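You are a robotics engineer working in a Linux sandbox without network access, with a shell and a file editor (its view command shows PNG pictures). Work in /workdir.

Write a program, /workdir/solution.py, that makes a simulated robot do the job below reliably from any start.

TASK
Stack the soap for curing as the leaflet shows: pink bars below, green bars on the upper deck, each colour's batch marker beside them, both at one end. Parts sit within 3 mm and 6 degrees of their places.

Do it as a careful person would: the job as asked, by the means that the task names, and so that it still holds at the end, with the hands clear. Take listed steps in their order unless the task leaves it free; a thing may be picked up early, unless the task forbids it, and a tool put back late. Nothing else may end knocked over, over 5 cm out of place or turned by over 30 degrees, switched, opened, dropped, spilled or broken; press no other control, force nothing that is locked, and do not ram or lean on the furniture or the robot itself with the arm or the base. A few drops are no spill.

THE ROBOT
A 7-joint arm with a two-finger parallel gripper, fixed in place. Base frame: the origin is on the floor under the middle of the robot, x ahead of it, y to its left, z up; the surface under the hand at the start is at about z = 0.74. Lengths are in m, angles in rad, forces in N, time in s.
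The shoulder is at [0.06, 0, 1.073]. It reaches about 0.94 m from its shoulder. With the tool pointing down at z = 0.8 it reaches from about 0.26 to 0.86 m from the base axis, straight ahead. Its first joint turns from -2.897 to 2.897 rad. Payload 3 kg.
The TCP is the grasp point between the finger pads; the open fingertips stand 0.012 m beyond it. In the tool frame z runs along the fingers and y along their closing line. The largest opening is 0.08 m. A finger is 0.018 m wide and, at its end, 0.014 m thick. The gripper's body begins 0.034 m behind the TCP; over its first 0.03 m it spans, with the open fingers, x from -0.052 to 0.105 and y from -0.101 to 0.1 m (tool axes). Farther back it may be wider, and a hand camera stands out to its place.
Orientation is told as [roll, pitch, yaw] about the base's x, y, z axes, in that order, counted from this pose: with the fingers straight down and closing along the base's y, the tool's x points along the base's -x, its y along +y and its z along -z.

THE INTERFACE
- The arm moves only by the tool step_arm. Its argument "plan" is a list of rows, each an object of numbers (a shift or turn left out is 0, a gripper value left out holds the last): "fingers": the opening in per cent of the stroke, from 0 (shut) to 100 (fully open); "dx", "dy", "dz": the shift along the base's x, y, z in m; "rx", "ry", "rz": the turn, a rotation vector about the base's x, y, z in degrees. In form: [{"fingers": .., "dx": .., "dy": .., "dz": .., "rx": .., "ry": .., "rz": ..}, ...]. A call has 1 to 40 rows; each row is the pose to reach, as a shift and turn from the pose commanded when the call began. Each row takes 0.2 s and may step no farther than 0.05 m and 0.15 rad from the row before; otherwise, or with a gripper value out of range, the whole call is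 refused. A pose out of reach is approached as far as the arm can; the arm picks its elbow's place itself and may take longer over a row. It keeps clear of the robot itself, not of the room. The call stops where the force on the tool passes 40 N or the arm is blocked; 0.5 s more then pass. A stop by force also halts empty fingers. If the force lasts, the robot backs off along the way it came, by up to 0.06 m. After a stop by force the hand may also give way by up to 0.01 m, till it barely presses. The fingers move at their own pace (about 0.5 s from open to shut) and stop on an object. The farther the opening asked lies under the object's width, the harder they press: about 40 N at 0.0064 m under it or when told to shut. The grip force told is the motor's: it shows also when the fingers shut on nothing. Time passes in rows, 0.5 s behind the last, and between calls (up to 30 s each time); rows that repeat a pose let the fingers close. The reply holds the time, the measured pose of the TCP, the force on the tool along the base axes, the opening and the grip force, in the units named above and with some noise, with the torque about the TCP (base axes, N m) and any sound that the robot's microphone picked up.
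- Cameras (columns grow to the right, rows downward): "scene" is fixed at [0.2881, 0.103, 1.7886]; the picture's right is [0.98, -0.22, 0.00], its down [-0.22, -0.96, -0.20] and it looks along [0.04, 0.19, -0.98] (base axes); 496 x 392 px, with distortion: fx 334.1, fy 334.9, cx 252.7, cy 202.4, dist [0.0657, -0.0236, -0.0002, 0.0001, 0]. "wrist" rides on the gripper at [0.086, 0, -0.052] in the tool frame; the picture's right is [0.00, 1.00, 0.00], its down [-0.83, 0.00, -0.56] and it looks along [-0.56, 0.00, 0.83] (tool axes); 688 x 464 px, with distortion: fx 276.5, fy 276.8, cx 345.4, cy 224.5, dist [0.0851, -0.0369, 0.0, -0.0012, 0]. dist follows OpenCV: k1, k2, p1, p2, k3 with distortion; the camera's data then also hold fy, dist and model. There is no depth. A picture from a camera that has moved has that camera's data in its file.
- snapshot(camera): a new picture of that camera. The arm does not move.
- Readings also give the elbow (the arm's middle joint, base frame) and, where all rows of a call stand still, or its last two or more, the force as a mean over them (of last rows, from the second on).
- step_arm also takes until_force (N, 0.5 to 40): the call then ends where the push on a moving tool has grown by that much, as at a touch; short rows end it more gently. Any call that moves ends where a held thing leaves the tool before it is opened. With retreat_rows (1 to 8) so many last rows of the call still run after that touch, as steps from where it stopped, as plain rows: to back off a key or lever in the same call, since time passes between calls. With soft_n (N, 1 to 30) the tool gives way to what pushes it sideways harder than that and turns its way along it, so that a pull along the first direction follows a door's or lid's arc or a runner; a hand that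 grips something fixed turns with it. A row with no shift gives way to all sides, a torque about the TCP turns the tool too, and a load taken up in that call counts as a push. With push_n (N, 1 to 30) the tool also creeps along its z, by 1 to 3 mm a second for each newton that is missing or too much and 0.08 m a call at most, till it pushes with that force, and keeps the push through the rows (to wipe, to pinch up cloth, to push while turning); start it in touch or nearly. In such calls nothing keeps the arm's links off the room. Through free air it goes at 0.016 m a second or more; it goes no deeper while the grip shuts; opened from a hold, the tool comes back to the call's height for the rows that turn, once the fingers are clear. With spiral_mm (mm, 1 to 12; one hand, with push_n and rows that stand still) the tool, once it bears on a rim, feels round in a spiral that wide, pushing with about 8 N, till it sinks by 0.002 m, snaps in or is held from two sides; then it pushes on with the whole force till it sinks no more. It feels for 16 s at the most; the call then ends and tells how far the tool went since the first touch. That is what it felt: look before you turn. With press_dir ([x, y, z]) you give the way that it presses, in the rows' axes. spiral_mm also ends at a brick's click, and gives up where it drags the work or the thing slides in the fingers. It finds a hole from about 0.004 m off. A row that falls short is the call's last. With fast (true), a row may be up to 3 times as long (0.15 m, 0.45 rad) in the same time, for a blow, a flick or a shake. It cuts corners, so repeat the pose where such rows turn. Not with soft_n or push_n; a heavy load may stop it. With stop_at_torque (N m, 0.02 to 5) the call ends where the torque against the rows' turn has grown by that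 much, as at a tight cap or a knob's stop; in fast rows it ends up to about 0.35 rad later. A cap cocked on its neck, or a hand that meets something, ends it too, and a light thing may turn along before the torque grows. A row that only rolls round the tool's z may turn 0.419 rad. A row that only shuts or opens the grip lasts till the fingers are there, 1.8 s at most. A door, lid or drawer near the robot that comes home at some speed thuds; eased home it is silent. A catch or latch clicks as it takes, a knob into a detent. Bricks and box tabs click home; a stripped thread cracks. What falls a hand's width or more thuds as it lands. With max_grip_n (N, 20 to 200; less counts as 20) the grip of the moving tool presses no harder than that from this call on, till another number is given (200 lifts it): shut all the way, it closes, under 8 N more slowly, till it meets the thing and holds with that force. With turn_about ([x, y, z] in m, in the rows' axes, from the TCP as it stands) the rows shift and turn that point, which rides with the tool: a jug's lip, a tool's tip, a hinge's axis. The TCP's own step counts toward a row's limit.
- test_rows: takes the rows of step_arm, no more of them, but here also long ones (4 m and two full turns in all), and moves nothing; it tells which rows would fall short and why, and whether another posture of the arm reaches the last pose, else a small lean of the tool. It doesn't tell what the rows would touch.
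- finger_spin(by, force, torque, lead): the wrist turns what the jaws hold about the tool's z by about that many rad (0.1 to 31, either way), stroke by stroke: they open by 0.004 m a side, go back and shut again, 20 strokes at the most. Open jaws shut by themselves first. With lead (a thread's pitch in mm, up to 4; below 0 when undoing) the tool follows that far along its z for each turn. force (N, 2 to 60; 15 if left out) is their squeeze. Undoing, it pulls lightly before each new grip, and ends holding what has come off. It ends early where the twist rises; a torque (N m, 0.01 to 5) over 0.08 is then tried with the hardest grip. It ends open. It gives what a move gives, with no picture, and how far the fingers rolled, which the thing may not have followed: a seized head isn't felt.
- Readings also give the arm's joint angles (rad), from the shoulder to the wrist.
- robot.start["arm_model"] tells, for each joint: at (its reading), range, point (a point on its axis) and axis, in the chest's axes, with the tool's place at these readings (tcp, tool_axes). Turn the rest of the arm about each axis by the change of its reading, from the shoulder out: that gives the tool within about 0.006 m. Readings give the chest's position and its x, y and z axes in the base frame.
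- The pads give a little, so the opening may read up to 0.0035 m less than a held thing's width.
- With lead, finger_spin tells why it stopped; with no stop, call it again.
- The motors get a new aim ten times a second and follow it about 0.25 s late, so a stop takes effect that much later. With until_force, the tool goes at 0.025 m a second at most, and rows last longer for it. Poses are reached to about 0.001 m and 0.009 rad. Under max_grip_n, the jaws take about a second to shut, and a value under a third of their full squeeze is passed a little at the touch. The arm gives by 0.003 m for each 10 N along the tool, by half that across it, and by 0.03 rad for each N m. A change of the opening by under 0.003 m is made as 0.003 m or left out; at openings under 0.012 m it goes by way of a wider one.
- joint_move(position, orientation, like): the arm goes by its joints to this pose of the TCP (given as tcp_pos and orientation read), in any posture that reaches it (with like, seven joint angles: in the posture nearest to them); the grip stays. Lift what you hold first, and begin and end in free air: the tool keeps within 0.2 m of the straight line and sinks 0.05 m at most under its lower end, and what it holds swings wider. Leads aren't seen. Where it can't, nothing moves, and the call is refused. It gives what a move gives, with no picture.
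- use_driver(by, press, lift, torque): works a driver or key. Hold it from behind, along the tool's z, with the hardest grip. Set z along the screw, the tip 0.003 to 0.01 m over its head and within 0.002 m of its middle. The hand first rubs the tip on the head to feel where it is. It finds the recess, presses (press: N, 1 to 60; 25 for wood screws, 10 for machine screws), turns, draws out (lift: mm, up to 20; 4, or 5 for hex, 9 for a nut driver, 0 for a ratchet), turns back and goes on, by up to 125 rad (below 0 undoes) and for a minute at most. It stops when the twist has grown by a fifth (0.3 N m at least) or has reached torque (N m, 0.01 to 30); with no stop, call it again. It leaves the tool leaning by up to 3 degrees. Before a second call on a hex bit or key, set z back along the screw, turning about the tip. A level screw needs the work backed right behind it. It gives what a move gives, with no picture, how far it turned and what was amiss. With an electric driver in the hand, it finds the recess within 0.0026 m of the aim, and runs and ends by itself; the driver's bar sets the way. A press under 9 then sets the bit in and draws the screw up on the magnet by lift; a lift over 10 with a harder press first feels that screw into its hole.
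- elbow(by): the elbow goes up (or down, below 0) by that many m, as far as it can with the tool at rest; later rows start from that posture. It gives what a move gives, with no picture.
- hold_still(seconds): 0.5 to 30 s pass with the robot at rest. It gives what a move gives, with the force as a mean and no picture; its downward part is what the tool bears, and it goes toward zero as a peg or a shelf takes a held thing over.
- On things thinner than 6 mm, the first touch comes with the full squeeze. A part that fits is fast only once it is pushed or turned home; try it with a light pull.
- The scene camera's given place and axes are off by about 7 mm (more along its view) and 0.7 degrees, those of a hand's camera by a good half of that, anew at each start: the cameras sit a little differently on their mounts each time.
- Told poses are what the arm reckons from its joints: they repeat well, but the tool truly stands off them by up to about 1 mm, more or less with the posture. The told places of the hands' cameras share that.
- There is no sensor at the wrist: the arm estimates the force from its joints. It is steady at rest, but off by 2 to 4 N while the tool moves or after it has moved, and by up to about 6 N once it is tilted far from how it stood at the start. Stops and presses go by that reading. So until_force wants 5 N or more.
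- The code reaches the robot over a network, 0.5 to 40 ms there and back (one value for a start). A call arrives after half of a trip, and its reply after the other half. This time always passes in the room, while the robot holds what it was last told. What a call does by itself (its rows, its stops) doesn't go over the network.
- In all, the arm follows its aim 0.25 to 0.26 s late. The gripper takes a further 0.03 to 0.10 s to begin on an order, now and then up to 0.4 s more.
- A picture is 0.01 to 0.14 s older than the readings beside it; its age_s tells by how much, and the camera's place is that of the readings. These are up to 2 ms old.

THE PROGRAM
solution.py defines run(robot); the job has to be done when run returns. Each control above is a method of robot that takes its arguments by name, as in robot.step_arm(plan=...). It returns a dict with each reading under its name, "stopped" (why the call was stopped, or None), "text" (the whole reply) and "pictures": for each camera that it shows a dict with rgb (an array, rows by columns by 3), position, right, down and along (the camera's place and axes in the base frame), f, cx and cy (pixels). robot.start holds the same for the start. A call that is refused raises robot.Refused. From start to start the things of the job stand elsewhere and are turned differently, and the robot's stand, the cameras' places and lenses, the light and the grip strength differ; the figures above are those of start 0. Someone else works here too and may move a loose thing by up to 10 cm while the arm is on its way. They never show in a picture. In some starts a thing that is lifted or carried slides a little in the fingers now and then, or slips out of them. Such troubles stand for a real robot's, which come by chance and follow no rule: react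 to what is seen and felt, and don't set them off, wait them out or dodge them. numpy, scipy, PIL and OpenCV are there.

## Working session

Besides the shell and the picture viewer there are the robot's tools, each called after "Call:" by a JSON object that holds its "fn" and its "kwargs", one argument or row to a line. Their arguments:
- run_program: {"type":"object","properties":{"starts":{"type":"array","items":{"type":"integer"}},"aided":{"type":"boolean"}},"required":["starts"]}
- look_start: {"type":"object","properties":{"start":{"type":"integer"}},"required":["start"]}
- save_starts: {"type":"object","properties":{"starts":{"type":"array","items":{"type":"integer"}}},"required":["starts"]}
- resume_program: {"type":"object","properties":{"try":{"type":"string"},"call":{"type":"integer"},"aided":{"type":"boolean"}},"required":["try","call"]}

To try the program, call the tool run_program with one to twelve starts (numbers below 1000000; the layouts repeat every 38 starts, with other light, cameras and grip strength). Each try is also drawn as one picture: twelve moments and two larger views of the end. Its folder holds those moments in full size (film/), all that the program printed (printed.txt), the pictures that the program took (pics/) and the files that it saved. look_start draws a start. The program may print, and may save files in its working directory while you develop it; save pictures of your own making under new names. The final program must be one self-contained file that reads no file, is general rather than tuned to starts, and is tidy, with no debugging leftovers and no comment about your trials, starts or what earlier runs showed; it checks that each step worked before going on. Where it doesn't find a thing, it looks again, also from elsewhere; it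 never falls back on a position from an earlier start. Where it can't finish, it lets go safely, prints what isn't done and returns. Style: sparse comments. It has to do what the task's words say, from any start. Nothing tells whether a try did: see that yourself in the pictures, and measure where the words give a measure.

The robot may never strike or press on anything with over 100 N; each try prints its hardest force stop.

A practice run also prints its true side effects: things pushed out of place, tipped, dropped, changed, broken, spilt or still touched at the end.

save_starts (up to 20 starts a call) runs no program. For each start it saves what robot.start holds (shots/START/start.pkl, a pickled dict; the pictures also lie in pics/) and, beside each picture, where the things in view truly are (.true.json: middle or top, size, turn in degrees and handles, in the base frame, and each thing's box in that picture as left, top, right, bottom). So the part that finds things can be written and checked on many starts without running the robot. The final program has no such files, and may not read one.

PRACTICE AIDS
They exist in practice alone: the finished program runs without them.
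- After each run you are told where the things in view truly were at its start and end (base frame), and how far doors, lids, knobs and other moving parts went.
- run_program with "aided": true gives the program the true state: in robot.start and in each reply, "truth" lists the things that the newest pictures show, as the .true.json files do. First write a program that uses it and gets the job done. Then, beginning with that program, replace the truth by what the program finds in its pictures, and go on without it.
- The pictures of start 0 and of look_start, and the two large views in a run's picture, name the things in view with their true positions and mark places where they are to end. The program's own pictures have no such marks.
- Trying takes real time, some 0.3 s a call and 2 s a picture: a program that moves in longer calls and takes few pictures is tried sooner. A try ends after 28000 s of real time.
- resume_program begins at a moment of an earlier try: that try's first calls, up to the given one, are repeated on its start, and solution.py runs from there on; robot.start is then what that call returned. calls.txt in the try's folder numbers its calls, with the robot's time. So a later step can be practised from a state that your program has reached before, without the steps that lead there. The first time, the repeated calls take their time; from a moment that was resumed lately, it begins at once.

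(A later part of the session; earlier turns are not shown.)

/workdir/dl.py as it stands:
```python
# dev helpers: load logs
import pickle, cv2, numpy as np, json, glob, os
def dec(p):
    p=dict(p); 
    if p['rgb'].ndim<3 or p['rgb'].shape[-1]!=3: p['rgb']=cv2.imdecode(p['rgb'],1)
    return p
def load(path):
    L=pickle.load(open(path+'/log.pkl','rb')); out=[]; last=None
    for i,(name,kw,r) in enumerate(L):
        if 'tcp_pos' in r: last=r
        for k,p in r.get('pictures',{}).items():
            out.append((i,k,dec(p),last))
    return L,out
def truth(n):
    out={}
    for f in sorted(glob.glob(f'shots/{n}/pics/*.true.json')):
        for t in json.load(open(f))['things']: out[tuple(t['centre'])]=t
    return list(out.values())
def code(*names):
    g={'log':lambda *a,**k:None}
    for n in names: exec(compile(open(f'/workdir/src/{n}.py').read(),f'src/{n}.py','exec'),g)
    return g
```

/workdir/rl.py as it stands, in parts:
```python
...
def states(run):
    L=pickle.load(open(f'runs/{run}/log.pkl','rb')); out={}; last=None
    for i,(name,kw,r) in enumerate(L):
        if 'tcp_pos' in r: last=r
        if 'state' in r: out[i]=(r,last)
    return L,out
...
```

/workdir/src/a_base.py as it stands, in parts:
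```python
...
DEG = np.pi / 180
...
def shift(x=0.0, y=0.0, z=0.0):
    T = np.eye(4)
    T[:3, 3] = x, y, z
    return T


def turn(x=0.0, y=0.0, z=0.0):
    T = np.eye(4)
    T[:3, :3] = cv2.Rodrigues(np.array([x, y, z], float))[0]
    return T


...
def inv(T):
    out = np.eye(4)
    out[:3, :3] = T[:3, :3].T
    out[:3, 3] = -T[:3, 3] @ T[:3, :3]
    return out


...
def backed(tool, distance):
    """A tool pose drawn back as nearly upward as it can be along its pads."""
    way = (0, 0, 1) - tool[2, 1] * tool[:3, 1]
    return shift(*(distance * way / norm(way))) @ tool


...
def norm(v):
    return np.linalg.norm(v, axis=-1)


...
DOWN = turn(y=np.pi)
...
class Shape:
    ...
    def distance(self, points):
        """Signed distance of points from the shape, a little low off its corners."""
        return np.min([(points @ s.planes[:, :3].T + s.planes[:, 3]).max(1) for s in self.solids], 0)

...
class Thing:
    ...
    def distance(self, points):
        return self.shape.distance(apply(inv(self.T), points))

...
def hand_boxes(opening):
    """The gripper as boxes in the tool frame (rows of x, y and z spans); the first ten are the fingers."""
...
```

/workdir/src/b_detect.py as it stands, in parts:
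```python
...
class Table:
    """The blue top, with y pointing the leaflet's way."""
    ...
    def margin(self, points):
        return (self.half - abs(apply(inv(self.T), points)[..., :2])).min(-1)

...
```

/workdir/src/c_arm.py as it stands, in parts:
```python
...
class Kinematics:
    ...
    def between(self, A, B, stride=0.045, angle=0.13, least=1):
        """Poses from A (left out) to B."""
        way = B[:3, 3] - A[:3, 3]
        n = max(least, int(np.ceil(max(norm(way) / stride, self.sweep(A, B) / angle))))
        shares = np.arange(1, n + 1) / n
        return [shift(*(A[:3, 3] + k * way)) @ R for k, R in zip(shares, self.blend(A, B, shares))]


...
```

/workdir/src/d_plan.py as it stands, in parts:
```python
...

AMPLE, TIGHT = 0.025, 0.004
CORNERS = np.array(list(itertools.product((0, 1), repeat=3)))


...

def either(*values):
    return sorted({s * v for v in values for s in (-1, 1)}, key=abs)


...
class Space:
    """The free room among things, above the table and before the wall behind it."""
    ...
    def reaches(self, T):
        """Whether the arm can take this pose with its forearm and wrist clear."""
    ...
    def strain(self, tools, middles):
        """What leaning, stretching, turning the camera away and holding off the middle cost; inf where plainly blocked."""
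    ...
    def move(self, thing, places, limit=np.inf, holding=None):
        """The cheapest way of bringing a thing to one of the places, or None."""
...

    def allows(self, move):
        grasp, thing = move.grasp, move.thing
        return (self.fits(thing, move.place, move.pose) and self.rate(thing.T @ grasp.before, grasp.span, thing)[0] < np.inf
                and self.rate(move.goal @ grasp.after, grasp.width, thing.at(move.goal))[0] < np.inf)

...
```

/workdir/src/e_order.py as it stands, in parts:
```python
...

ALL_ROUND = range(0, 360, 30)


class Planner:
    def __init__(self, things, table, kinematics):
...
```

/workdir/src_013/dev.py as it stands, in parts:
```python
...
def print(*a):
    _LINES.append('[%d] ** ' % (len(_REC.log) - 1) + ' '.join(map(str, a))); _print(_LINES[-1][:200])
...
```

```bash
cd /workdir; grep -n -v "stock\|offer" runs/016_start82/log.txt | tail -22 | cut -c1-190; echo; grep -v "stock\|offer" runs/016_start86/log.txt | awk -F'[][]' '$2>=125 && $2<=175' | cut -c1-190; cat rl.py
```

```text
87:[143] down pink marker off=(10.0 -0.4 -14.6) r=(0.1 0.2 -0.2) touched=True short=8.24 f=(1.1 0.7 0.0)
88:[144] load pink marker first=0.80 sup=0.80 d=(0.7 0.4 0.2) r=(0.0 0.2 0.4)
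89:[147] down pink marker off=(10.3 -0.2 -14.3) r=(-0.1 -0.2 -0.3) touched=True short=8.54 f=(-0.1 0.8 1.4)
90:[148] down pink marker off=(10.3 -0.2 -14.3) r=(-0.1 -0.2 -0.3) touched=True short=7.74 f=(0.8 -0.7 0.8)
91:[149] down pink marker off=(10.3 -0.2 -14.3) r=(-0.1 -0.2 -0.3) touched=True short=7.34 f=(0.8 0.2 0.4)
92:[150] load pink marker first=0.80 sup=0.80 d=(0.9 0.1 -1.2) r=(0.0 0.4 0.1)
93:[153] down pink marker off=(10.2 -0.2 -15.0) r=(0.2 -0.2 0.1) touched=True short=7.24 f=(-0.7 -0.6 1.0)
94:[154] down pink marker off=(10.2 -0.2 -15.0) r=(0.2 -0.2 0.1) touched=True short=6.94 f=(-1.5 0.6 0.5)
95:[155] down pink marker off=(10.2 -0.2 -15.0) r=(0.2 -0.2 0.1) touched=True short=6.24 f=(-2.1 -0.9 -1.1)
96:[156] load pink marker first=0.76 sup=0.79 d=(1.1 0.3 -1.4) r=(-0.0 0.2 0.0)
97:[159] down pink marker off=(11.3 0.1 -14.7) r=(-0.1 0.1 -0.1) touched=True short=6.24 f=(-1.3 0.5 1.7)
98:[160] down pink marker off=(11.3 0.1 -14.7) r=(-0.1 0.1 -0.1) touched=True short=5.74 f=(-0.6 0.3 -0.5)
99:[161] down pink marker off=(11.3 0.1 -14.7) r=(-0.1 0.1 -0.1) touched=True short=5.44 f=(-0.3 -1.0 1.2)
100:[162] load pink marker first=0.75 sup=0.76 d=(1.0 0.4 -1.4) r=(-0.0 0.1 -0.6)
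101:[165] down pink marker off=(10.6 -0.4 -14.2) r=(0.2 -0.1 0.2) touched=True short=5.74 f=(-0.6 -0.1 2.0)
102:[166] down pink marker off=(10.6 -0.4 -14.2) r=(0.2 -0.1 0.2) touched=True short=4.84 f=(1.4 -0.5 -0.6)
103:[167] down pink marker off=(10.6 -0.4 -14.2) r=(0.2 -0.1 0.2) touched=True short=4.34 f=(1.4 0.7 -0.3)
104:[168] load pink marker first=0.74 sup=0.75 d=(0.4 0.3 -1.4) r=(-0.0 0.1 -0.5)
105:[171] put pink marker sup=0.03 d=(0.1 0.6 0.0) r=(0.0 0.0 -0.3)
106:[171] ** Setback: the pink marker doesn't stand as it should.
136:[199] examined pink marker n=4 at=(488.7 378.7 747.6) z=(-1.0 0.0 -0.1)
137:[199] ** Not finished: there is no room or reach for moving the pink marker.

[126] locate post kept=0.82 best=0.90 moved=0.6mm/0.3°
[128] grip post width=17.40 off=(0.0 -0.3 0.2) r=(-0.3 0.1 -0.2) lean=0.00 at=(0.0 0.0 95.0)
[129] travel post rows=31 top=895.20
[132] load post first=0.08 sup=0.44 d=(-0.0 -0.2 38.3) r=(0.0 -0.0 -0.0)
[132] locate base kept=0.85 best=0.88 moved=0.2mm/0.0°
[134] down post off=(-0.0 0.0 -18.0) r=(-0.2 -0.2 0.1) touched=True short=5.13 f=(-2.0 1.2 0.7)
[135] down post off=(-0.0 0.0 -18.0) r=(-0.2 -0.2 0.1) touched=True short=3.83 f=(-2.0 1.2 2.3)
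[136] down post off=(-0.0 0.0 -18.0) r=(-0.2 -0.2 0.1) touched=True short=2.53 f=(-0.8 2.0 1.6)
[137] load post first=0.44 sup=0.44 d=(0.0 -0.4 -1.4) r=(0.0 0.0 -0.0)
[140] put post sup=0.17 d=(2.6 -2.5 0.0) r=(0.0 0.0 -0.1)
[140] ** Setback: the post doesn't stand as it should.
[166] examined post n=4 at=(746.3 95.9 749.0) z=(-1.0 0.0 0.0)
[166] MOVE post cost=0.01 to=('post', 'brown')
[167] travel None rows=30 top=930.39
[171] locate post kept=0.86 best=0.92 moved=0.7mm/3.5°
[173] grip post width=17.40 off=(-0.0 -0.4 -0.2) r=(0.1 -0.1 -0.1) lean=0.00 at=(0.0 0.0 95.0)
[174] travel post rows=27 top=894.80
# replay helpers
import sys,time
from dl import *
globals().update(code('a_base','b_find','b_fit','b_detect','c_arm'))
def states(run):
    L=pickle.load(open(f'runs/{run}/log.pkl','rb')); out={}; last=None
    for i,(name,kw,r) in enumerate(L):
        if 'tcp_pos' in r: last=r
        if 'state' in r: out[i]=(r,last)
    return L,out
def unpack(e):
    r,last=e; s=r['state']; W=[Thing(*t[:3]) for t in s['things']]
    v=View(dec(r['pictures']['wrist']),s['cast'],s['fix'],read_pose(last),last['width'])
    return v,W,(W[s['held']] if s['held'] is not None else None)
def draw(view,things,col=(0,255,255),k=1,only=None):
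    im=cv2.resize(view.rgb[...,::-1],None,fx=k,fy=k,interpolation=cv2.INTER_CUBIC)
    for t in only or things:
        p=t.shape.outline(apply(inv(t.T),view.eye))[0]; w=apply(t.T,p); w=w[view.sees(w,things)]
        for u,v in (view.project(w)+0.5)*k-0.5: im[int(np.clip(round(v),0,im.shape[0]-1)),int(np.clip(round(u),0,im.shape[1]-1))]=col
    return im[::-1,::-1].copy()
if __name__=='__main__':
    from mo import mosaic
    L,S=states(sys.argv[1]); ims=[]
    for i in map(int,sys.argv[2].split(',')):
        v,W,h=unpack(S[i]); im=draw(v,W); cv2.putText(im,str(i),(5,25),0,0.8,(0,255,255),2); ims.append(im)
    mosaic(ims,int(sys.argv[3]) if len(sys.argv)>3 else 2)
```

```bash
cd /workdir; export OMP_NUM_THREADS=1 OPENBLAS_NUM_THREADS=1; grep -v "stock\|offer" runs/016_start82/log.txt | sed -n 76,87p | cut -c1-190; python rl.py 016_start82 130,137,141,168 2; cp v/a.png v/b.png; python rl.py 016_start86 126,132,137,140 2
```

```text
[128] travel pink marker rows=41 top=850.18
[133] load pink marker first=0.81 sup=0.83 d=(1.6 0.2 -1.2) r=(0.0 0.4 -0.1)
[133] locate deck kept=0.67 best=0.70 moved=0.2mm/0.0°
[135] down pink marker off=(10.3 -0.5 -14.9) r=(0.0 -0.2 0.2) touched=True short=9.24 f=(-0.8 -0.3 0.2)
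[136] down pink marker off=(10.3 -0.5 -14.9) r=(0.0 -0.2 0.2) touched=True short=8.94 f=(0.8 -0.7 -0.9)
[137] down pink marker off=(10.3 -0.5 -14.9) r=(0.0 -0.2 0.2) touched=True short=8.54 f=(0.4 -0.9 1.7)
[138] load pink marker first=0.81 sup=0.82 d=(1.6 0.2 -0.8) r=(-0.0 0.4 0.4)
[141] down pink marker off=(10.0 -0.4 -14.6) r=(0.1 0.2 -0.2) touched=True short=8.44 f=(1.3 1.7 0.1)
[142] down pink marker off=(10.0 -0.4 -14.6) r=(0.1 0.2 -0.2) touched=True short=8.34 f=(1.2 0.7 -0.5)
[143] down pink marker off=(10.0 -0.4 -14.6) r=(0.1 0.2 -0.2) touched=True short=8.24 f=(1.1 0.7 0.0)
[144] load pink marker first=0.80 sup=0.80 d=(0.7 0.4 0.2) r=(0.0 0.2 0.4)
[147] down pink marker off=(10.3 -0.2 -14.3) r=(-0.1 -0.2 -0.3) touched=True short=8.54 f=(-0.1 0.8 1.4)Traceback (most recent call last):
  File "/workdir/rl.py", line 25, in <module>
    v,W,h=unpack(S[i]); im=draw(v,W); cv2.putText(im,str(i),(5,25),0,0.8,(0,255,255),2); ims.append(im)
                 ~^^^
KeyError: 130
```

```bash
cd /workdir; export OMP_NUM_THREADS=1 OPENBLAS_NUM_THREADS=1; grep -v "stock\|offer" runs/016_start82/log.txt | sed -n 68,76p | cut -c1-190; grep snapshot runs/016_start82/calls.txt | awk '{printf "%s ",$1}'; python rl.py 016_start82 125,133,168,171 2; cp v/a.png v/b.png; python rl.py 016_start86 126,132,137,140 2
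```

```text
[112] travel green bar rows=15 top=831.45
[114] load green bar first=0.63 sup=0.64 d=(0.4 0.0 0.7) r=(0.0 1.0 0.0)
[116] down green bar off=(-0.8 -0.1 -4.9) r=(-0.1 -0.3 -0.0) touched=True short=0.10 f=(-1.4 -0.6 1.4)
[119] put green bar sup=0.68 d=(-0.8 0.2 0.0) r=(0.0 0.0 -0.3)
[119] MOVE pink marker cost=9.46 to=deck
[120] travel None rows=44 top=860.57
[125] locate pink marker kept=0.69 best=0.87 moved=0.7mm/0.4°
[127] grip pink marker width=11.50 off=(0.0 -0.2 0.2) r=(0.1 -0.0 -0.3) lean=38.05 at=(0.0 -11.0 43.0)
[128] travel pink marker rows=41 top=850.18
3 5 7 9 11 14 16 18 20 22 27 32 34 39 44 46 51 56 58 64 69 71 77 82 84 90 95 97 102 107 109 114 119 125 133 138 144 150 156 162 168 171 174 176 178 180 183 185 187 189 192 195 197 199 
```

View /workdir/v/b.png

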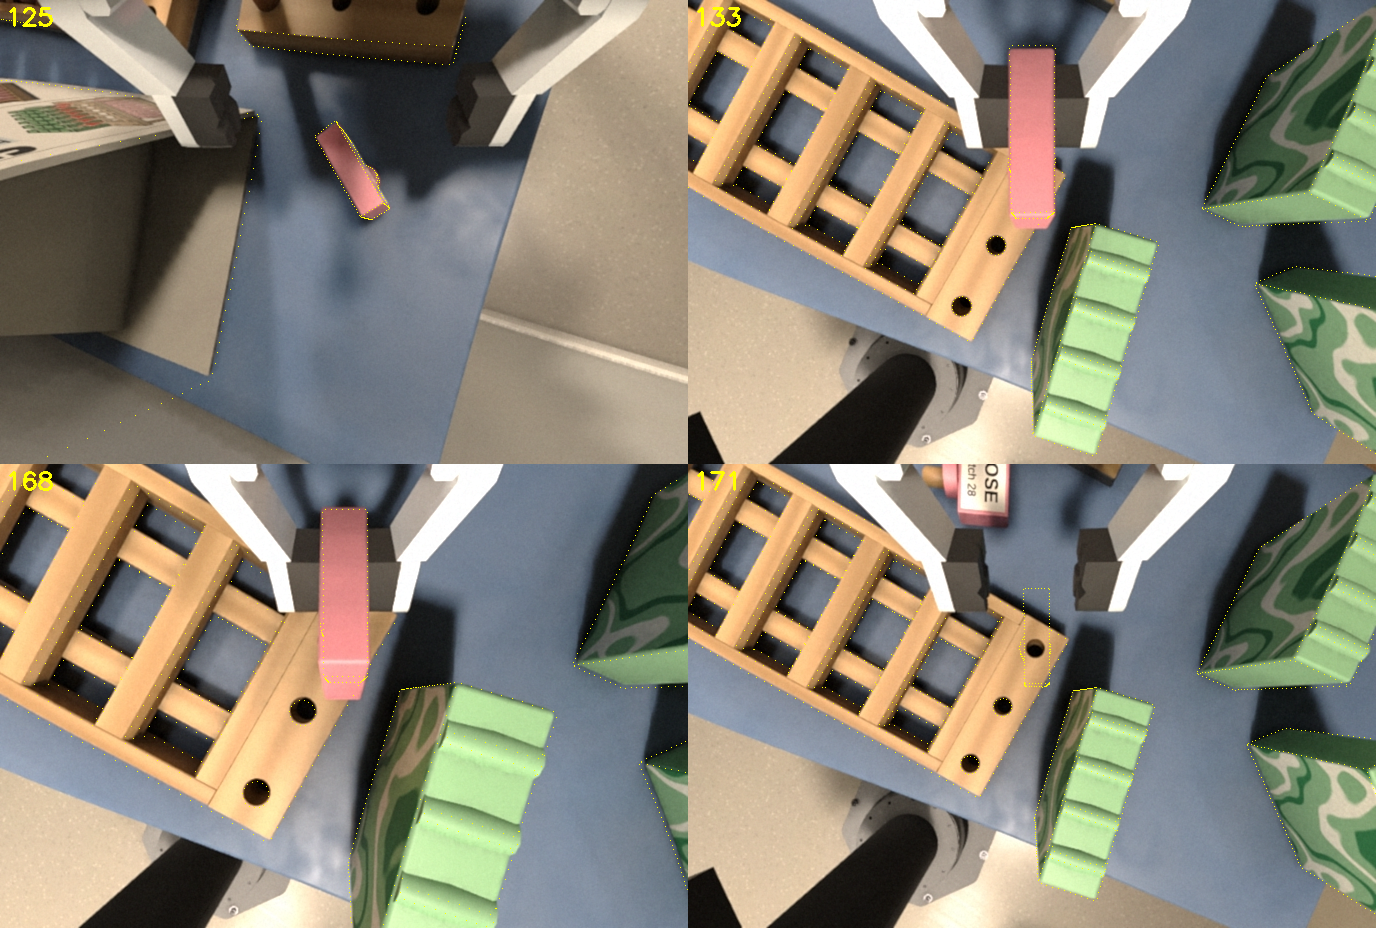

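View /workdir/v/a.png

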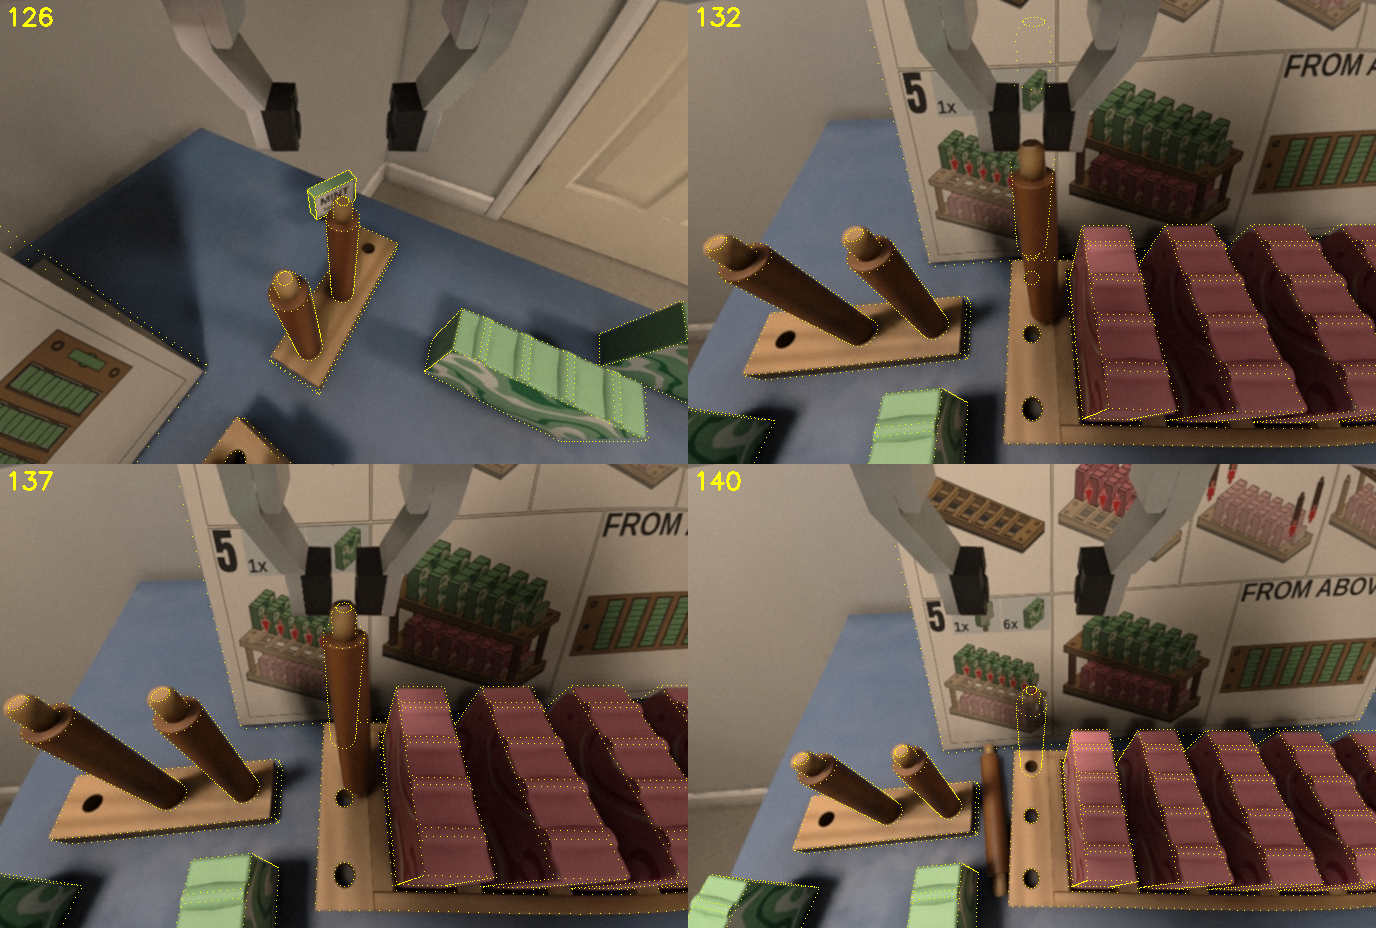

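```bash
cd /workdir; cat dl.py sim.py rec.py; cat t20.py | head -40; cat mo.py; cat src/t_drop.py
```

```text
# dev helpers: load logs
import pickle, cv2, numpy as np, json, glob, os
def dec(p):
    p=dict(p); 
    if p['rgb'].ndim<3 or p['rgb'].shape[-1]!=3: p['rgb']=cv2.imdecode(p['rgb'],1)
    return p
def load(path):
    L=pickle.load(open(path+'/log.pkl','rb')); out=[]; last=None
    for i,(name,kw,r) in enumerate(L):
        if 'tcp_pos' in r: last=r
        for k,p in r.get('pictures',{}).items():
            out.append((i,k,dec(p),last))
    return L,out
def truth(n):
    out={}
    for f in sorted(glob.glob(f'shots/{n}/pics/*.true.json')):
        for t in json.load(open(f))['things']: out[tuple(t['centre'])]=t
    return list(out.values())
def code(*names):
    g={'log':lambda *a,**k:None}
    for n in names: exec(compile(open(f'/workdir/src/{n}.py').read(),f'src/{n}.py','exec'),g)
    return g
# dry run: real planner, routes and arm code on a perfect arm, no pictures
import sys,time
from dl import *
G=code('a_base','b_find','b_fit','b_detect','c_arm','d_plan','e_order','f_job'); globals().update(G)
WS=pickle.load(open('worlds.pkl','rb'))
def get(n):
    st,W,tb,A=WS[n]; table=Table.__new__(Table); table.T=tb.copy()
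    return [Thing(k,c,T.copy()) for k,c,T in W],table,st,A
class Fake:
    class Refused(Exception): pass
    def __init__(s,st,A): s.start=st; s.T=A; s.width=0.08; s.rows=0
    def reply(s): return dict(tcp_pos=s.T[:3,3].tolist(),orientation=Rotation.from_matrix((s.T@inv(DOWN))[:3,:3]).as_euler('xyz').tolist(),width=s.width,stopped=None,text='',force=[0,0,0])
    def step_arm(s,plan,**k):
        P=T0=s.T
        for r in plan:
            T=shift(*(T0[:3,3]+[r['dx'],r['dy'],r['dz']]))@turn(*(np.array([r['rx'],r['ry'],r['rz']])*DEG))@shift(*-T0[:3,3])@T0
            d,a=apart(P,T); assert d<=0.05 and a<=0.15,(d,a); P=T; s.rows+=1
            if 'fingers' in r: s.width=r['fingers']*0.0008 or s.job.expect
        s.T=P; return s.reply()
class Dry(Job):
    def __init__(s,W,table,st,A):
        s.robot=Fake(st,A); s.robot.job=s; s.arm=Arm(s.robot); s.arm.reply=s.robot.reply(); s.arm.aim=A; s.kinematics=s.arm.kinematics
        s.mount=shift(0.086,0,-0.052); s.mount[:3,:3]=np.array([[0,1,0],[-.829,0,-.559],[-.559,0,.829]]).T
        s.things=W; s.planner=Planner(W,table,s.kinematics); s.held=s.grasp=s.in_hand=None; s.arm.lift_elbow=lambda:None
        s.moves,s.alarms,s.redone=0,Counter(),Counter(); s.out=[]; s.t=time.time()
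    def look(s):
        if s.held: s.held.T=s.arm.T@s.in_hand
    watch_load=look
    def first_survey(s): pass
    def take_stock(s,views): return True
    def check(s,*a): pass
    def locate(s,*a): pass
    def inspect(s,thing):
        if not thing.done: thing.place=None
    def lower(s,move,offset):
        s.arm.move(move.goal@inv(s.in_hand)); return 0
    def pick(s,m):
        s.expect=m.grasp.width; t=m.thing; ln=lambda T:round(np.degrees(np.arccos(min(1,-T[2,2])))); l=(ln(t.T@m.grasp.before),ln(m.goal@m.grasp.after)); dt=time.time()-s.t; s.t=time.time()
        s.out.append((t.colour[0] if t.kind in('bar','marker') else '')+t.kind[0].upper()+(f'{m.cost:.0f}' if m.cost>3.5 else '')+(f'/{l[0]},{l[1]}' if sum(l)>22 else '')+('' if m.place.wants else '>'+getattr(m.place.support,'kind','table'))+(f'({dt:.0f}s)' if dt>8 else ''))
        Job.pick(s,m)
_low=Space.low_route; LOW=[]
def low(s,A,B,o,load):
    t=time.time(); r=_low(s,A,B,o,load); LOW.append((r,time.time()-t,s,A,B,load)); return r
Space.low_route=low
def dry(W,table,st,A,quiet=False):
    LOW.clear(); j=Dry(W,table,st,A); G['print']=lambda *a:j.out.append('!'+a[0][:22]); t0=time.time()
    try: j.work(); ok=True
    except (Failure,Setback) as e: j.out.append('FAIL '+str(e)); ok=False
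    out=[o for o in j.out if o not in('pB','gB','P','D','pM','gM')]
    return ok,f'{j.moves} moves {time.time()-t0:.0f}s {j.robot.rows} rows low {sum(bool(l[0]) for l in LOW)}/{len(LOW)} {np.mean([l[1] for l in LOW]):.1f}s n={np.mean([len(l[0]) for l in LOW if l[0]]):.0f} '+' '.join(out),j
if __name__=='__main__':
    for n in map(int,sys.argv[1:]): print(n,dry(*get(n))[1],flush=True)
# can the planner recover from the sampled drops?
from carries import *
import multiprocessing as mp
D=pickle.load(open('drops.pkl','rb'))
class Enough(Exception): pass
def trial(key,full=False):
    n,state,h=D[key]
    if min(s[2][2,3] for s in state)<0.5: return key,None,'floor'
    j=rebuild(n,state); th=j.things[h]; t0=time.time(); G['print']=lambda *a:j.out.append('!'+a[0][:30]); nm=j.next_move
    def nxt():
        if not full and not j.held and all(t.T[2,2]>0.99 for t in j.things) and (th.done or j.moves>7): raise Enough
        return nm()
    j.next_move=nxt; T=th.T; tb=inv(j.planner.table.T)
    desc=f'L{n} {th.colour[0]} at {np.round(1000*apply(tb,th.centre)).astype(int)} z={np.round(T[2,:3],1)}'
    try: j.work(); ok=True
    except Enough: ok=True
    except (Failure,Setback) as e: j.out.append('FAIL '+str(e)[:60].replace('there is no room or reach for moving the ','')); ok=False
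    return key,ok,f'{desc} {j.moves}mv {time.time()-t0:.0f}s '+' '.join(j.out[-9:])
if __name__=='__main__':
    keys=[]
    for a in sys.argv[1:]:
        k,r=a.split(':'); keys+=[(k,i) for p in r.split(',') for i in (range(*map(int,p.split('-'))) if '-' in p else [int(p)])]
    res=[]
    with mp.Pool(2) as P, open('rec.txt','w') as f:
        for key,ok,txt in P.imap_unordered(trial,keys):
            res.append((key,ok)); f.write(f'{key[0]} {key[1]} {ok} {txt}\n'); f.flush()
    print({k:Counter(ok for key,ok in res if key[0]==k) for k in dict(keys)})
from rl import *
globals().update(code('a_base','b_find','b_fit','b_detect','c_arm','d_plan','e_order'))
def world(run,i=None):
    L,S=states(run); i=i or [k for k in sorted(S) if len(S[k][0]['state']['things'])>20][0]
    s=S[i][0]['state']; W=[Thing(*t[:3]) for t in s['things']]
    table=Table.__new__(Table); table.T=s['table']
    return L,W,table,Kinematics(L[0][2])
if __name__=='__main__':
  for run in sys.argv[1:]:
    L,W,table,kin=world(run); pl=Planner(W,table,kin); m=pl.next_move(); t=m.thing; G=m.grasp
    A=read_pose(L[19][2]); P=t.T@G.before; B=at_height(P,max(P[2,3]+0.05,0.835)); sp=pl.space(W); op=pl.space(W,t).rate(P,G.span,t)[1]
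    print(run,t,m.cost,np.round(B[:3,3],3),np.degrees(np.arccos(-B[2,2])),op,'route',bool(sp.route(A,B,0.08)),bool(sp.route(A,B,op)), 'A',np.round(A[:3,3],3))
    for h in np.arange(B[2,3],1.25,0.025):
        T=at_height(B,h); print('  %.3f'%h,sp.reaches(T),'%.3f'%kin.slack(T),np.round(sp.gaps(T,hand_boxes(0.08)).min(),3),np.round(sp.gaps(T,hand_boxes(op)).min(),3),sp.reaches(at_height(A,h)))
import sys,pickle,cv2,numpy as np
def mosaic(ims,n=3,out='v/a.png',w=None):
    ims=list(ims); H,W=ims[0].shape[:2]
    ims=[cv2.resize(i,(W,H)) for i in ims]
    while len(ims)%n: ims.append(np.zeros_like(ims[0]))
    o=np.vstack([np.hstack(ims[r:r+n]) for r in range(0,len(ims),n)])
    if w: o=cv2.resize(o,None,fx=w/o.shape[1],fy=w/o.shape[1],interpolation=cv2.INTER_AREA)
    cv2.imwrite(out,o)
if __name__=='__main__':
    L=pickle.load(open(sys.argv[1],'rb'))
    ims=[]
    for i in map(int,sys.argv[2].split(',')):
        k,p=list(L[i]['pictures'].items())[0]
        im=p['rgb'][::-1,::-1,::-1].copy() if k=='wrist' else p['rgb'][...,::-1].copy()
        cv2.putText(im,str(i),(5,25),0,0.8,(0,255,255),2); ims.append(im)
    mosaic(ims,int(sys.argv[3]) if len(sys.argv)>3 else 3)

def _work(self):
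    self.first_survey(); self.begun = True
    rng = np.random.default_rng(int(1e4 * abs(self.first.f[0]))); P = self.planner
    jobs = [(('post', 'brown'), p) for p in P.steps[1]] + [(('marker', 'pink'), P.steps[0][0]), (('marker', 'green'), P.steps[0][0])]
    for sort, place in jobs:
        moves = [m for t in self.things if t.sort == sort for m in [P.direct(self.things, t, [place])] if m]
        if not moves: continue
        move = min(moves, key=lambda m: m.cost)
        try: self.pick(move)
        except Setback as e: print(e); continue
        rows = self.route(shift(z=place.depth + 0.032) @ move.goal @ inv(self.in_hand), None, True)
        k = rng.integers(1, min(18, len(rows) - 2)); plan = []
        for i, T in enumerate(rows[:k + 2]):
            plan.append(dict(zip(("dx", "dy", "dz", "rx", "ry", "rz"), map(float, np.r_[T[:3, 3] - self.arm.aim[:3, 3], rotvec(T @ inv(self.arm.aim)) / DEG]))))
            if i >= k: plan[-1]['fingers'] = min(100, (self.arm.width + 0.004) / 0.0008)
        self.arm.reply = self.robot.step_arm(plan=plan); self.arm.aim = self.arm.T
        log('DROP', self.held, k=k, of=len(rows), at=1000 * apply(inv(P.table.T) @ self.arm.T @ self.in_hand, self.held.shape.centre))
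        self.things.remove(self.held); self.held = None
        self.look(); self.look(); self.rise(0.06); self.look()
    try: self.survey()
    finally:
        for t in self.things:
            if t.kind in ('post', 'marker'): log('REST', t, at=1000 * apply(inv(P.table.T), t.centre), z=t.T[2, :3])
        self.look()
Job.work = _work
```

```bash
cd /workdir; cp -r src src_016; cat carries.py | head -60; python - <<'E'
import re
p='/workdir/src/d_plan.py'; s=open(p).read()
s=s.replace('''def either(*values):''','''# A fingertip presses on the thing at the tool pose (in the thing's frame) and draws it along a level way.
Drag = namedtuple("Drag", "thing tool way")


def either(*values):''')
s=s.replace('''    def allows(self, move):
        grasp, thing = move.grasp, move.thing
''','''    def free_ways(self, thing):
        """Level ways along which a thing can slide into more room, the best first."""
        lengths, angles = np.r_[0, 0.003, 0.006, np.arange(0.01, 0.151, 0.01)], np.arange(72) * 5 * DEG
        ways = lengths[:, None] * np.c_[np.cos(angles), np.sin(angles), 0 * angles][:, None]
        points = thing.cloud[::len(thing.shape.cloud) // 150] + ways[:, :, None]
        room = np.minimum(0.05, self.table.margin(points).min(-1) - 0.02)
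        free = room > np.minimum(room[0, 0], 0) - 0.001
        for other in self.things:
            if norm(other.centre - thing.centre) < other.shape.radius + thing.shape.radius + 0.2:
                gap = other.distance(points.reshape(-1, 3)).reshape(points.shape[:3]).min(-1)
                free &= gap > min(gap[0, 0], 0.002) - 0.001
                room = np.minimum(room, gap)
        gain = np.where(np.minimum.accumulate(free, 1), room - room[0, 0] - 0.1 * lengths, 0)
        return [ways.reshape(-1, 3)[k] for k in np.argsort(-gain, None) if gain.flat[k] > 0.005]

    def drag(self, thing):
        """The handiest way of drawing a lying thing into more room, or None."""
        half, cloud, shut = (thing.shape.high - thing.shape.low) / 2, thing.cloud, hand_boxes(0)
        long = thing.T[:3, half.argmax()]
        spots = [thing.centre + k * half.max() * long for k in either(0, 0.3, 0.6)]
        spots = [(*p[:2], cloud[norm((cloud - p)[:, :2]) < 0.012, 2].max(initial=p[2])) for p in spots]
        tips = [(0, x, y) for x, y in ((0, 0), (0.006, 0), (-0.006, 0), (0, 0.009), (0, -0.009))]
        tips += [(pitch, -0.009 * np.sign(pitch), 0) for pitch in either(15, 30, 45)]
        tools = np.array([shift(*p) @ turn(z=np.arctan2(long[1], long[0]) + yaw * DEG) @ DOWN @ turn(y=pitch * DEG) @ shift(-x, -y, -0.012)
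                          for p in spots for yaw in ALL_ROUND for pitch, x, y in tips])

        def clear(T):
            gaps = self.gaps(T, shut)
            return gaps[:10].min() > 0.0015 and gaps[10:].min() > TIGHT

        costs = self.strain(tools, thing.centre)
        tools = (T for T in tools[np.argsort(costs)[:np.isfinite(costs).sum()]]
                 if all(clear(backed(T, rise)) for rise in (0, 0.02, 0.04, 0.06)) and self.reaches(T) and self.reaches(backed(T, 0.06)))
        ways = self.free_ways(thing)
        tools = list(itertools.islice(tools, 20 if ways else 0))
        for way, T in itertools.product(ways[:1] + ways[1::max(1, len(ways) // 20)], tools):
            end = shift(*way) @ T
            if all(map(clear, [backed(end, 0.03)] + self.kinematics.between(T, end, 0.012)[::-1])) and self.reaches(end):
                return Drag(thing, inv(thing.T) @ T, way)
        return None

    def allows(self, move):
        grasp, thing = move.grasp, move.thing
''')
s=s.replace("AMPLE, TIGHT = 0.025, 0.004\n","AMPLE, TIGHT = 0.025, 0.004\nALL_ROUND = range(0, 360, 30)\n")
open(p,'w').write(s)
p='/workdir/src/e_order.py'; s=open(p).read()
s=s.replace("ALL_ROUND = range(0, 360, 30)\n\n\n","")
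open(p,'w').write(s)
E
cat > t52.py <<'E'
from t20 import *
def last(run):
    L,S=states(run); k=max(S); s=S[k][0]['state']; return L,S,k,s
for run,sort,c,z in (('016_start86',('post','brown'),None,None),('016_start82',('marker','pink'),None,None)):
    L,S,k,s=last(run); W=[Thing(*t[:3]) for t in s['things']]; table=Table.__new__(Table); table.T=s['table']
    th=[t for t in W if t.sort==sort and not t.upright]; print(run,k,[(np.round(t.centre,3),np.round(t.T[2,:3],1)) for t in th])
    sp=Space([t for t in W if t is not th[0]],table,Kinematics(L[0][2])); t0=time.time(); w=sp.free_ways(th[0]); print(len(w),np.round(w[:3],3),time.time()-t0)
    t0=time.time(); d=sp.drag(th[0]); print(time.time()-t0, d and (np.round(th[0].T@d.tool,3),d.way))
E
python t52.py
```

```text
# record every carry of the dry runs
from sim import *
def pack(j):
    P=j.planner; flat=[p for s in P.steps for p in s]
    return [(t.kind,t.colour,t.T.copy(),flat.index(t.place) if t.place in flat else None,t.pose) for t in j.things]
def rebuild(n,state):
    W0,table,st,A=get(n); W=[Thing(k,c,T.copy()) for k,c,T,_,_ in state]
    A=shift(*apply(table.T,(0,-0.1,0.33)))@turn(z=heading(table.T)+np.pi/2)@DOWN
    j=Dry(W,table,st,A); flat=[p for s in j.planner.steps for p in s]
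    for t,s in zip(W,state):
        if s[3] is not None: t.place,t.pose=flat[s[3]],s[4]
    return j
if __name__=='__main__':
    out=[]
    _t=Job.travel
    def travel(s,T,opening=None):
        if s.held: out.append((n,pack(s),s.things.index(s.held),s.in_hand.copy(),[s.arm.aim]+s.route(T,None,True)))
        _t(s,T,opening)
    Dry.travel=travel
    for n in map(int,sys.argv[2:]): print(n,dry(*get(n))[1],flush=True)
    pickle.dump(out,open(sys.argv[1],'wb'))
016_start86 209 [(array([0.746, 0.096, 0.749]), array([-1.,  0.,  0.]))]
0 [] 1.2437033653259277
1.145317554473877 None
016_start82 199 [(array([0.489, 0.379, 0.748]), array([-1. ,  0. , -0.1]))]
56 [[ 0.002 -0.02   0.   ]
 [-0.    -0.02   0.   ]
 [-0.008 -0.006  0.   ]] 1.6095325946807861
1.9617195129394531 (array([[-0.819, -0.574,  0.   ,  0.48 ],
       [-0.574,  0.819,  0.   ,  0.378],
       [-0.   ,  0.   , -1.   ,  0.77 ],
       [ 0.   ,  0.   ,  0.   ,  1.   ]]), array([ 0.00174311, -0.01992389,  0.        ]))
```

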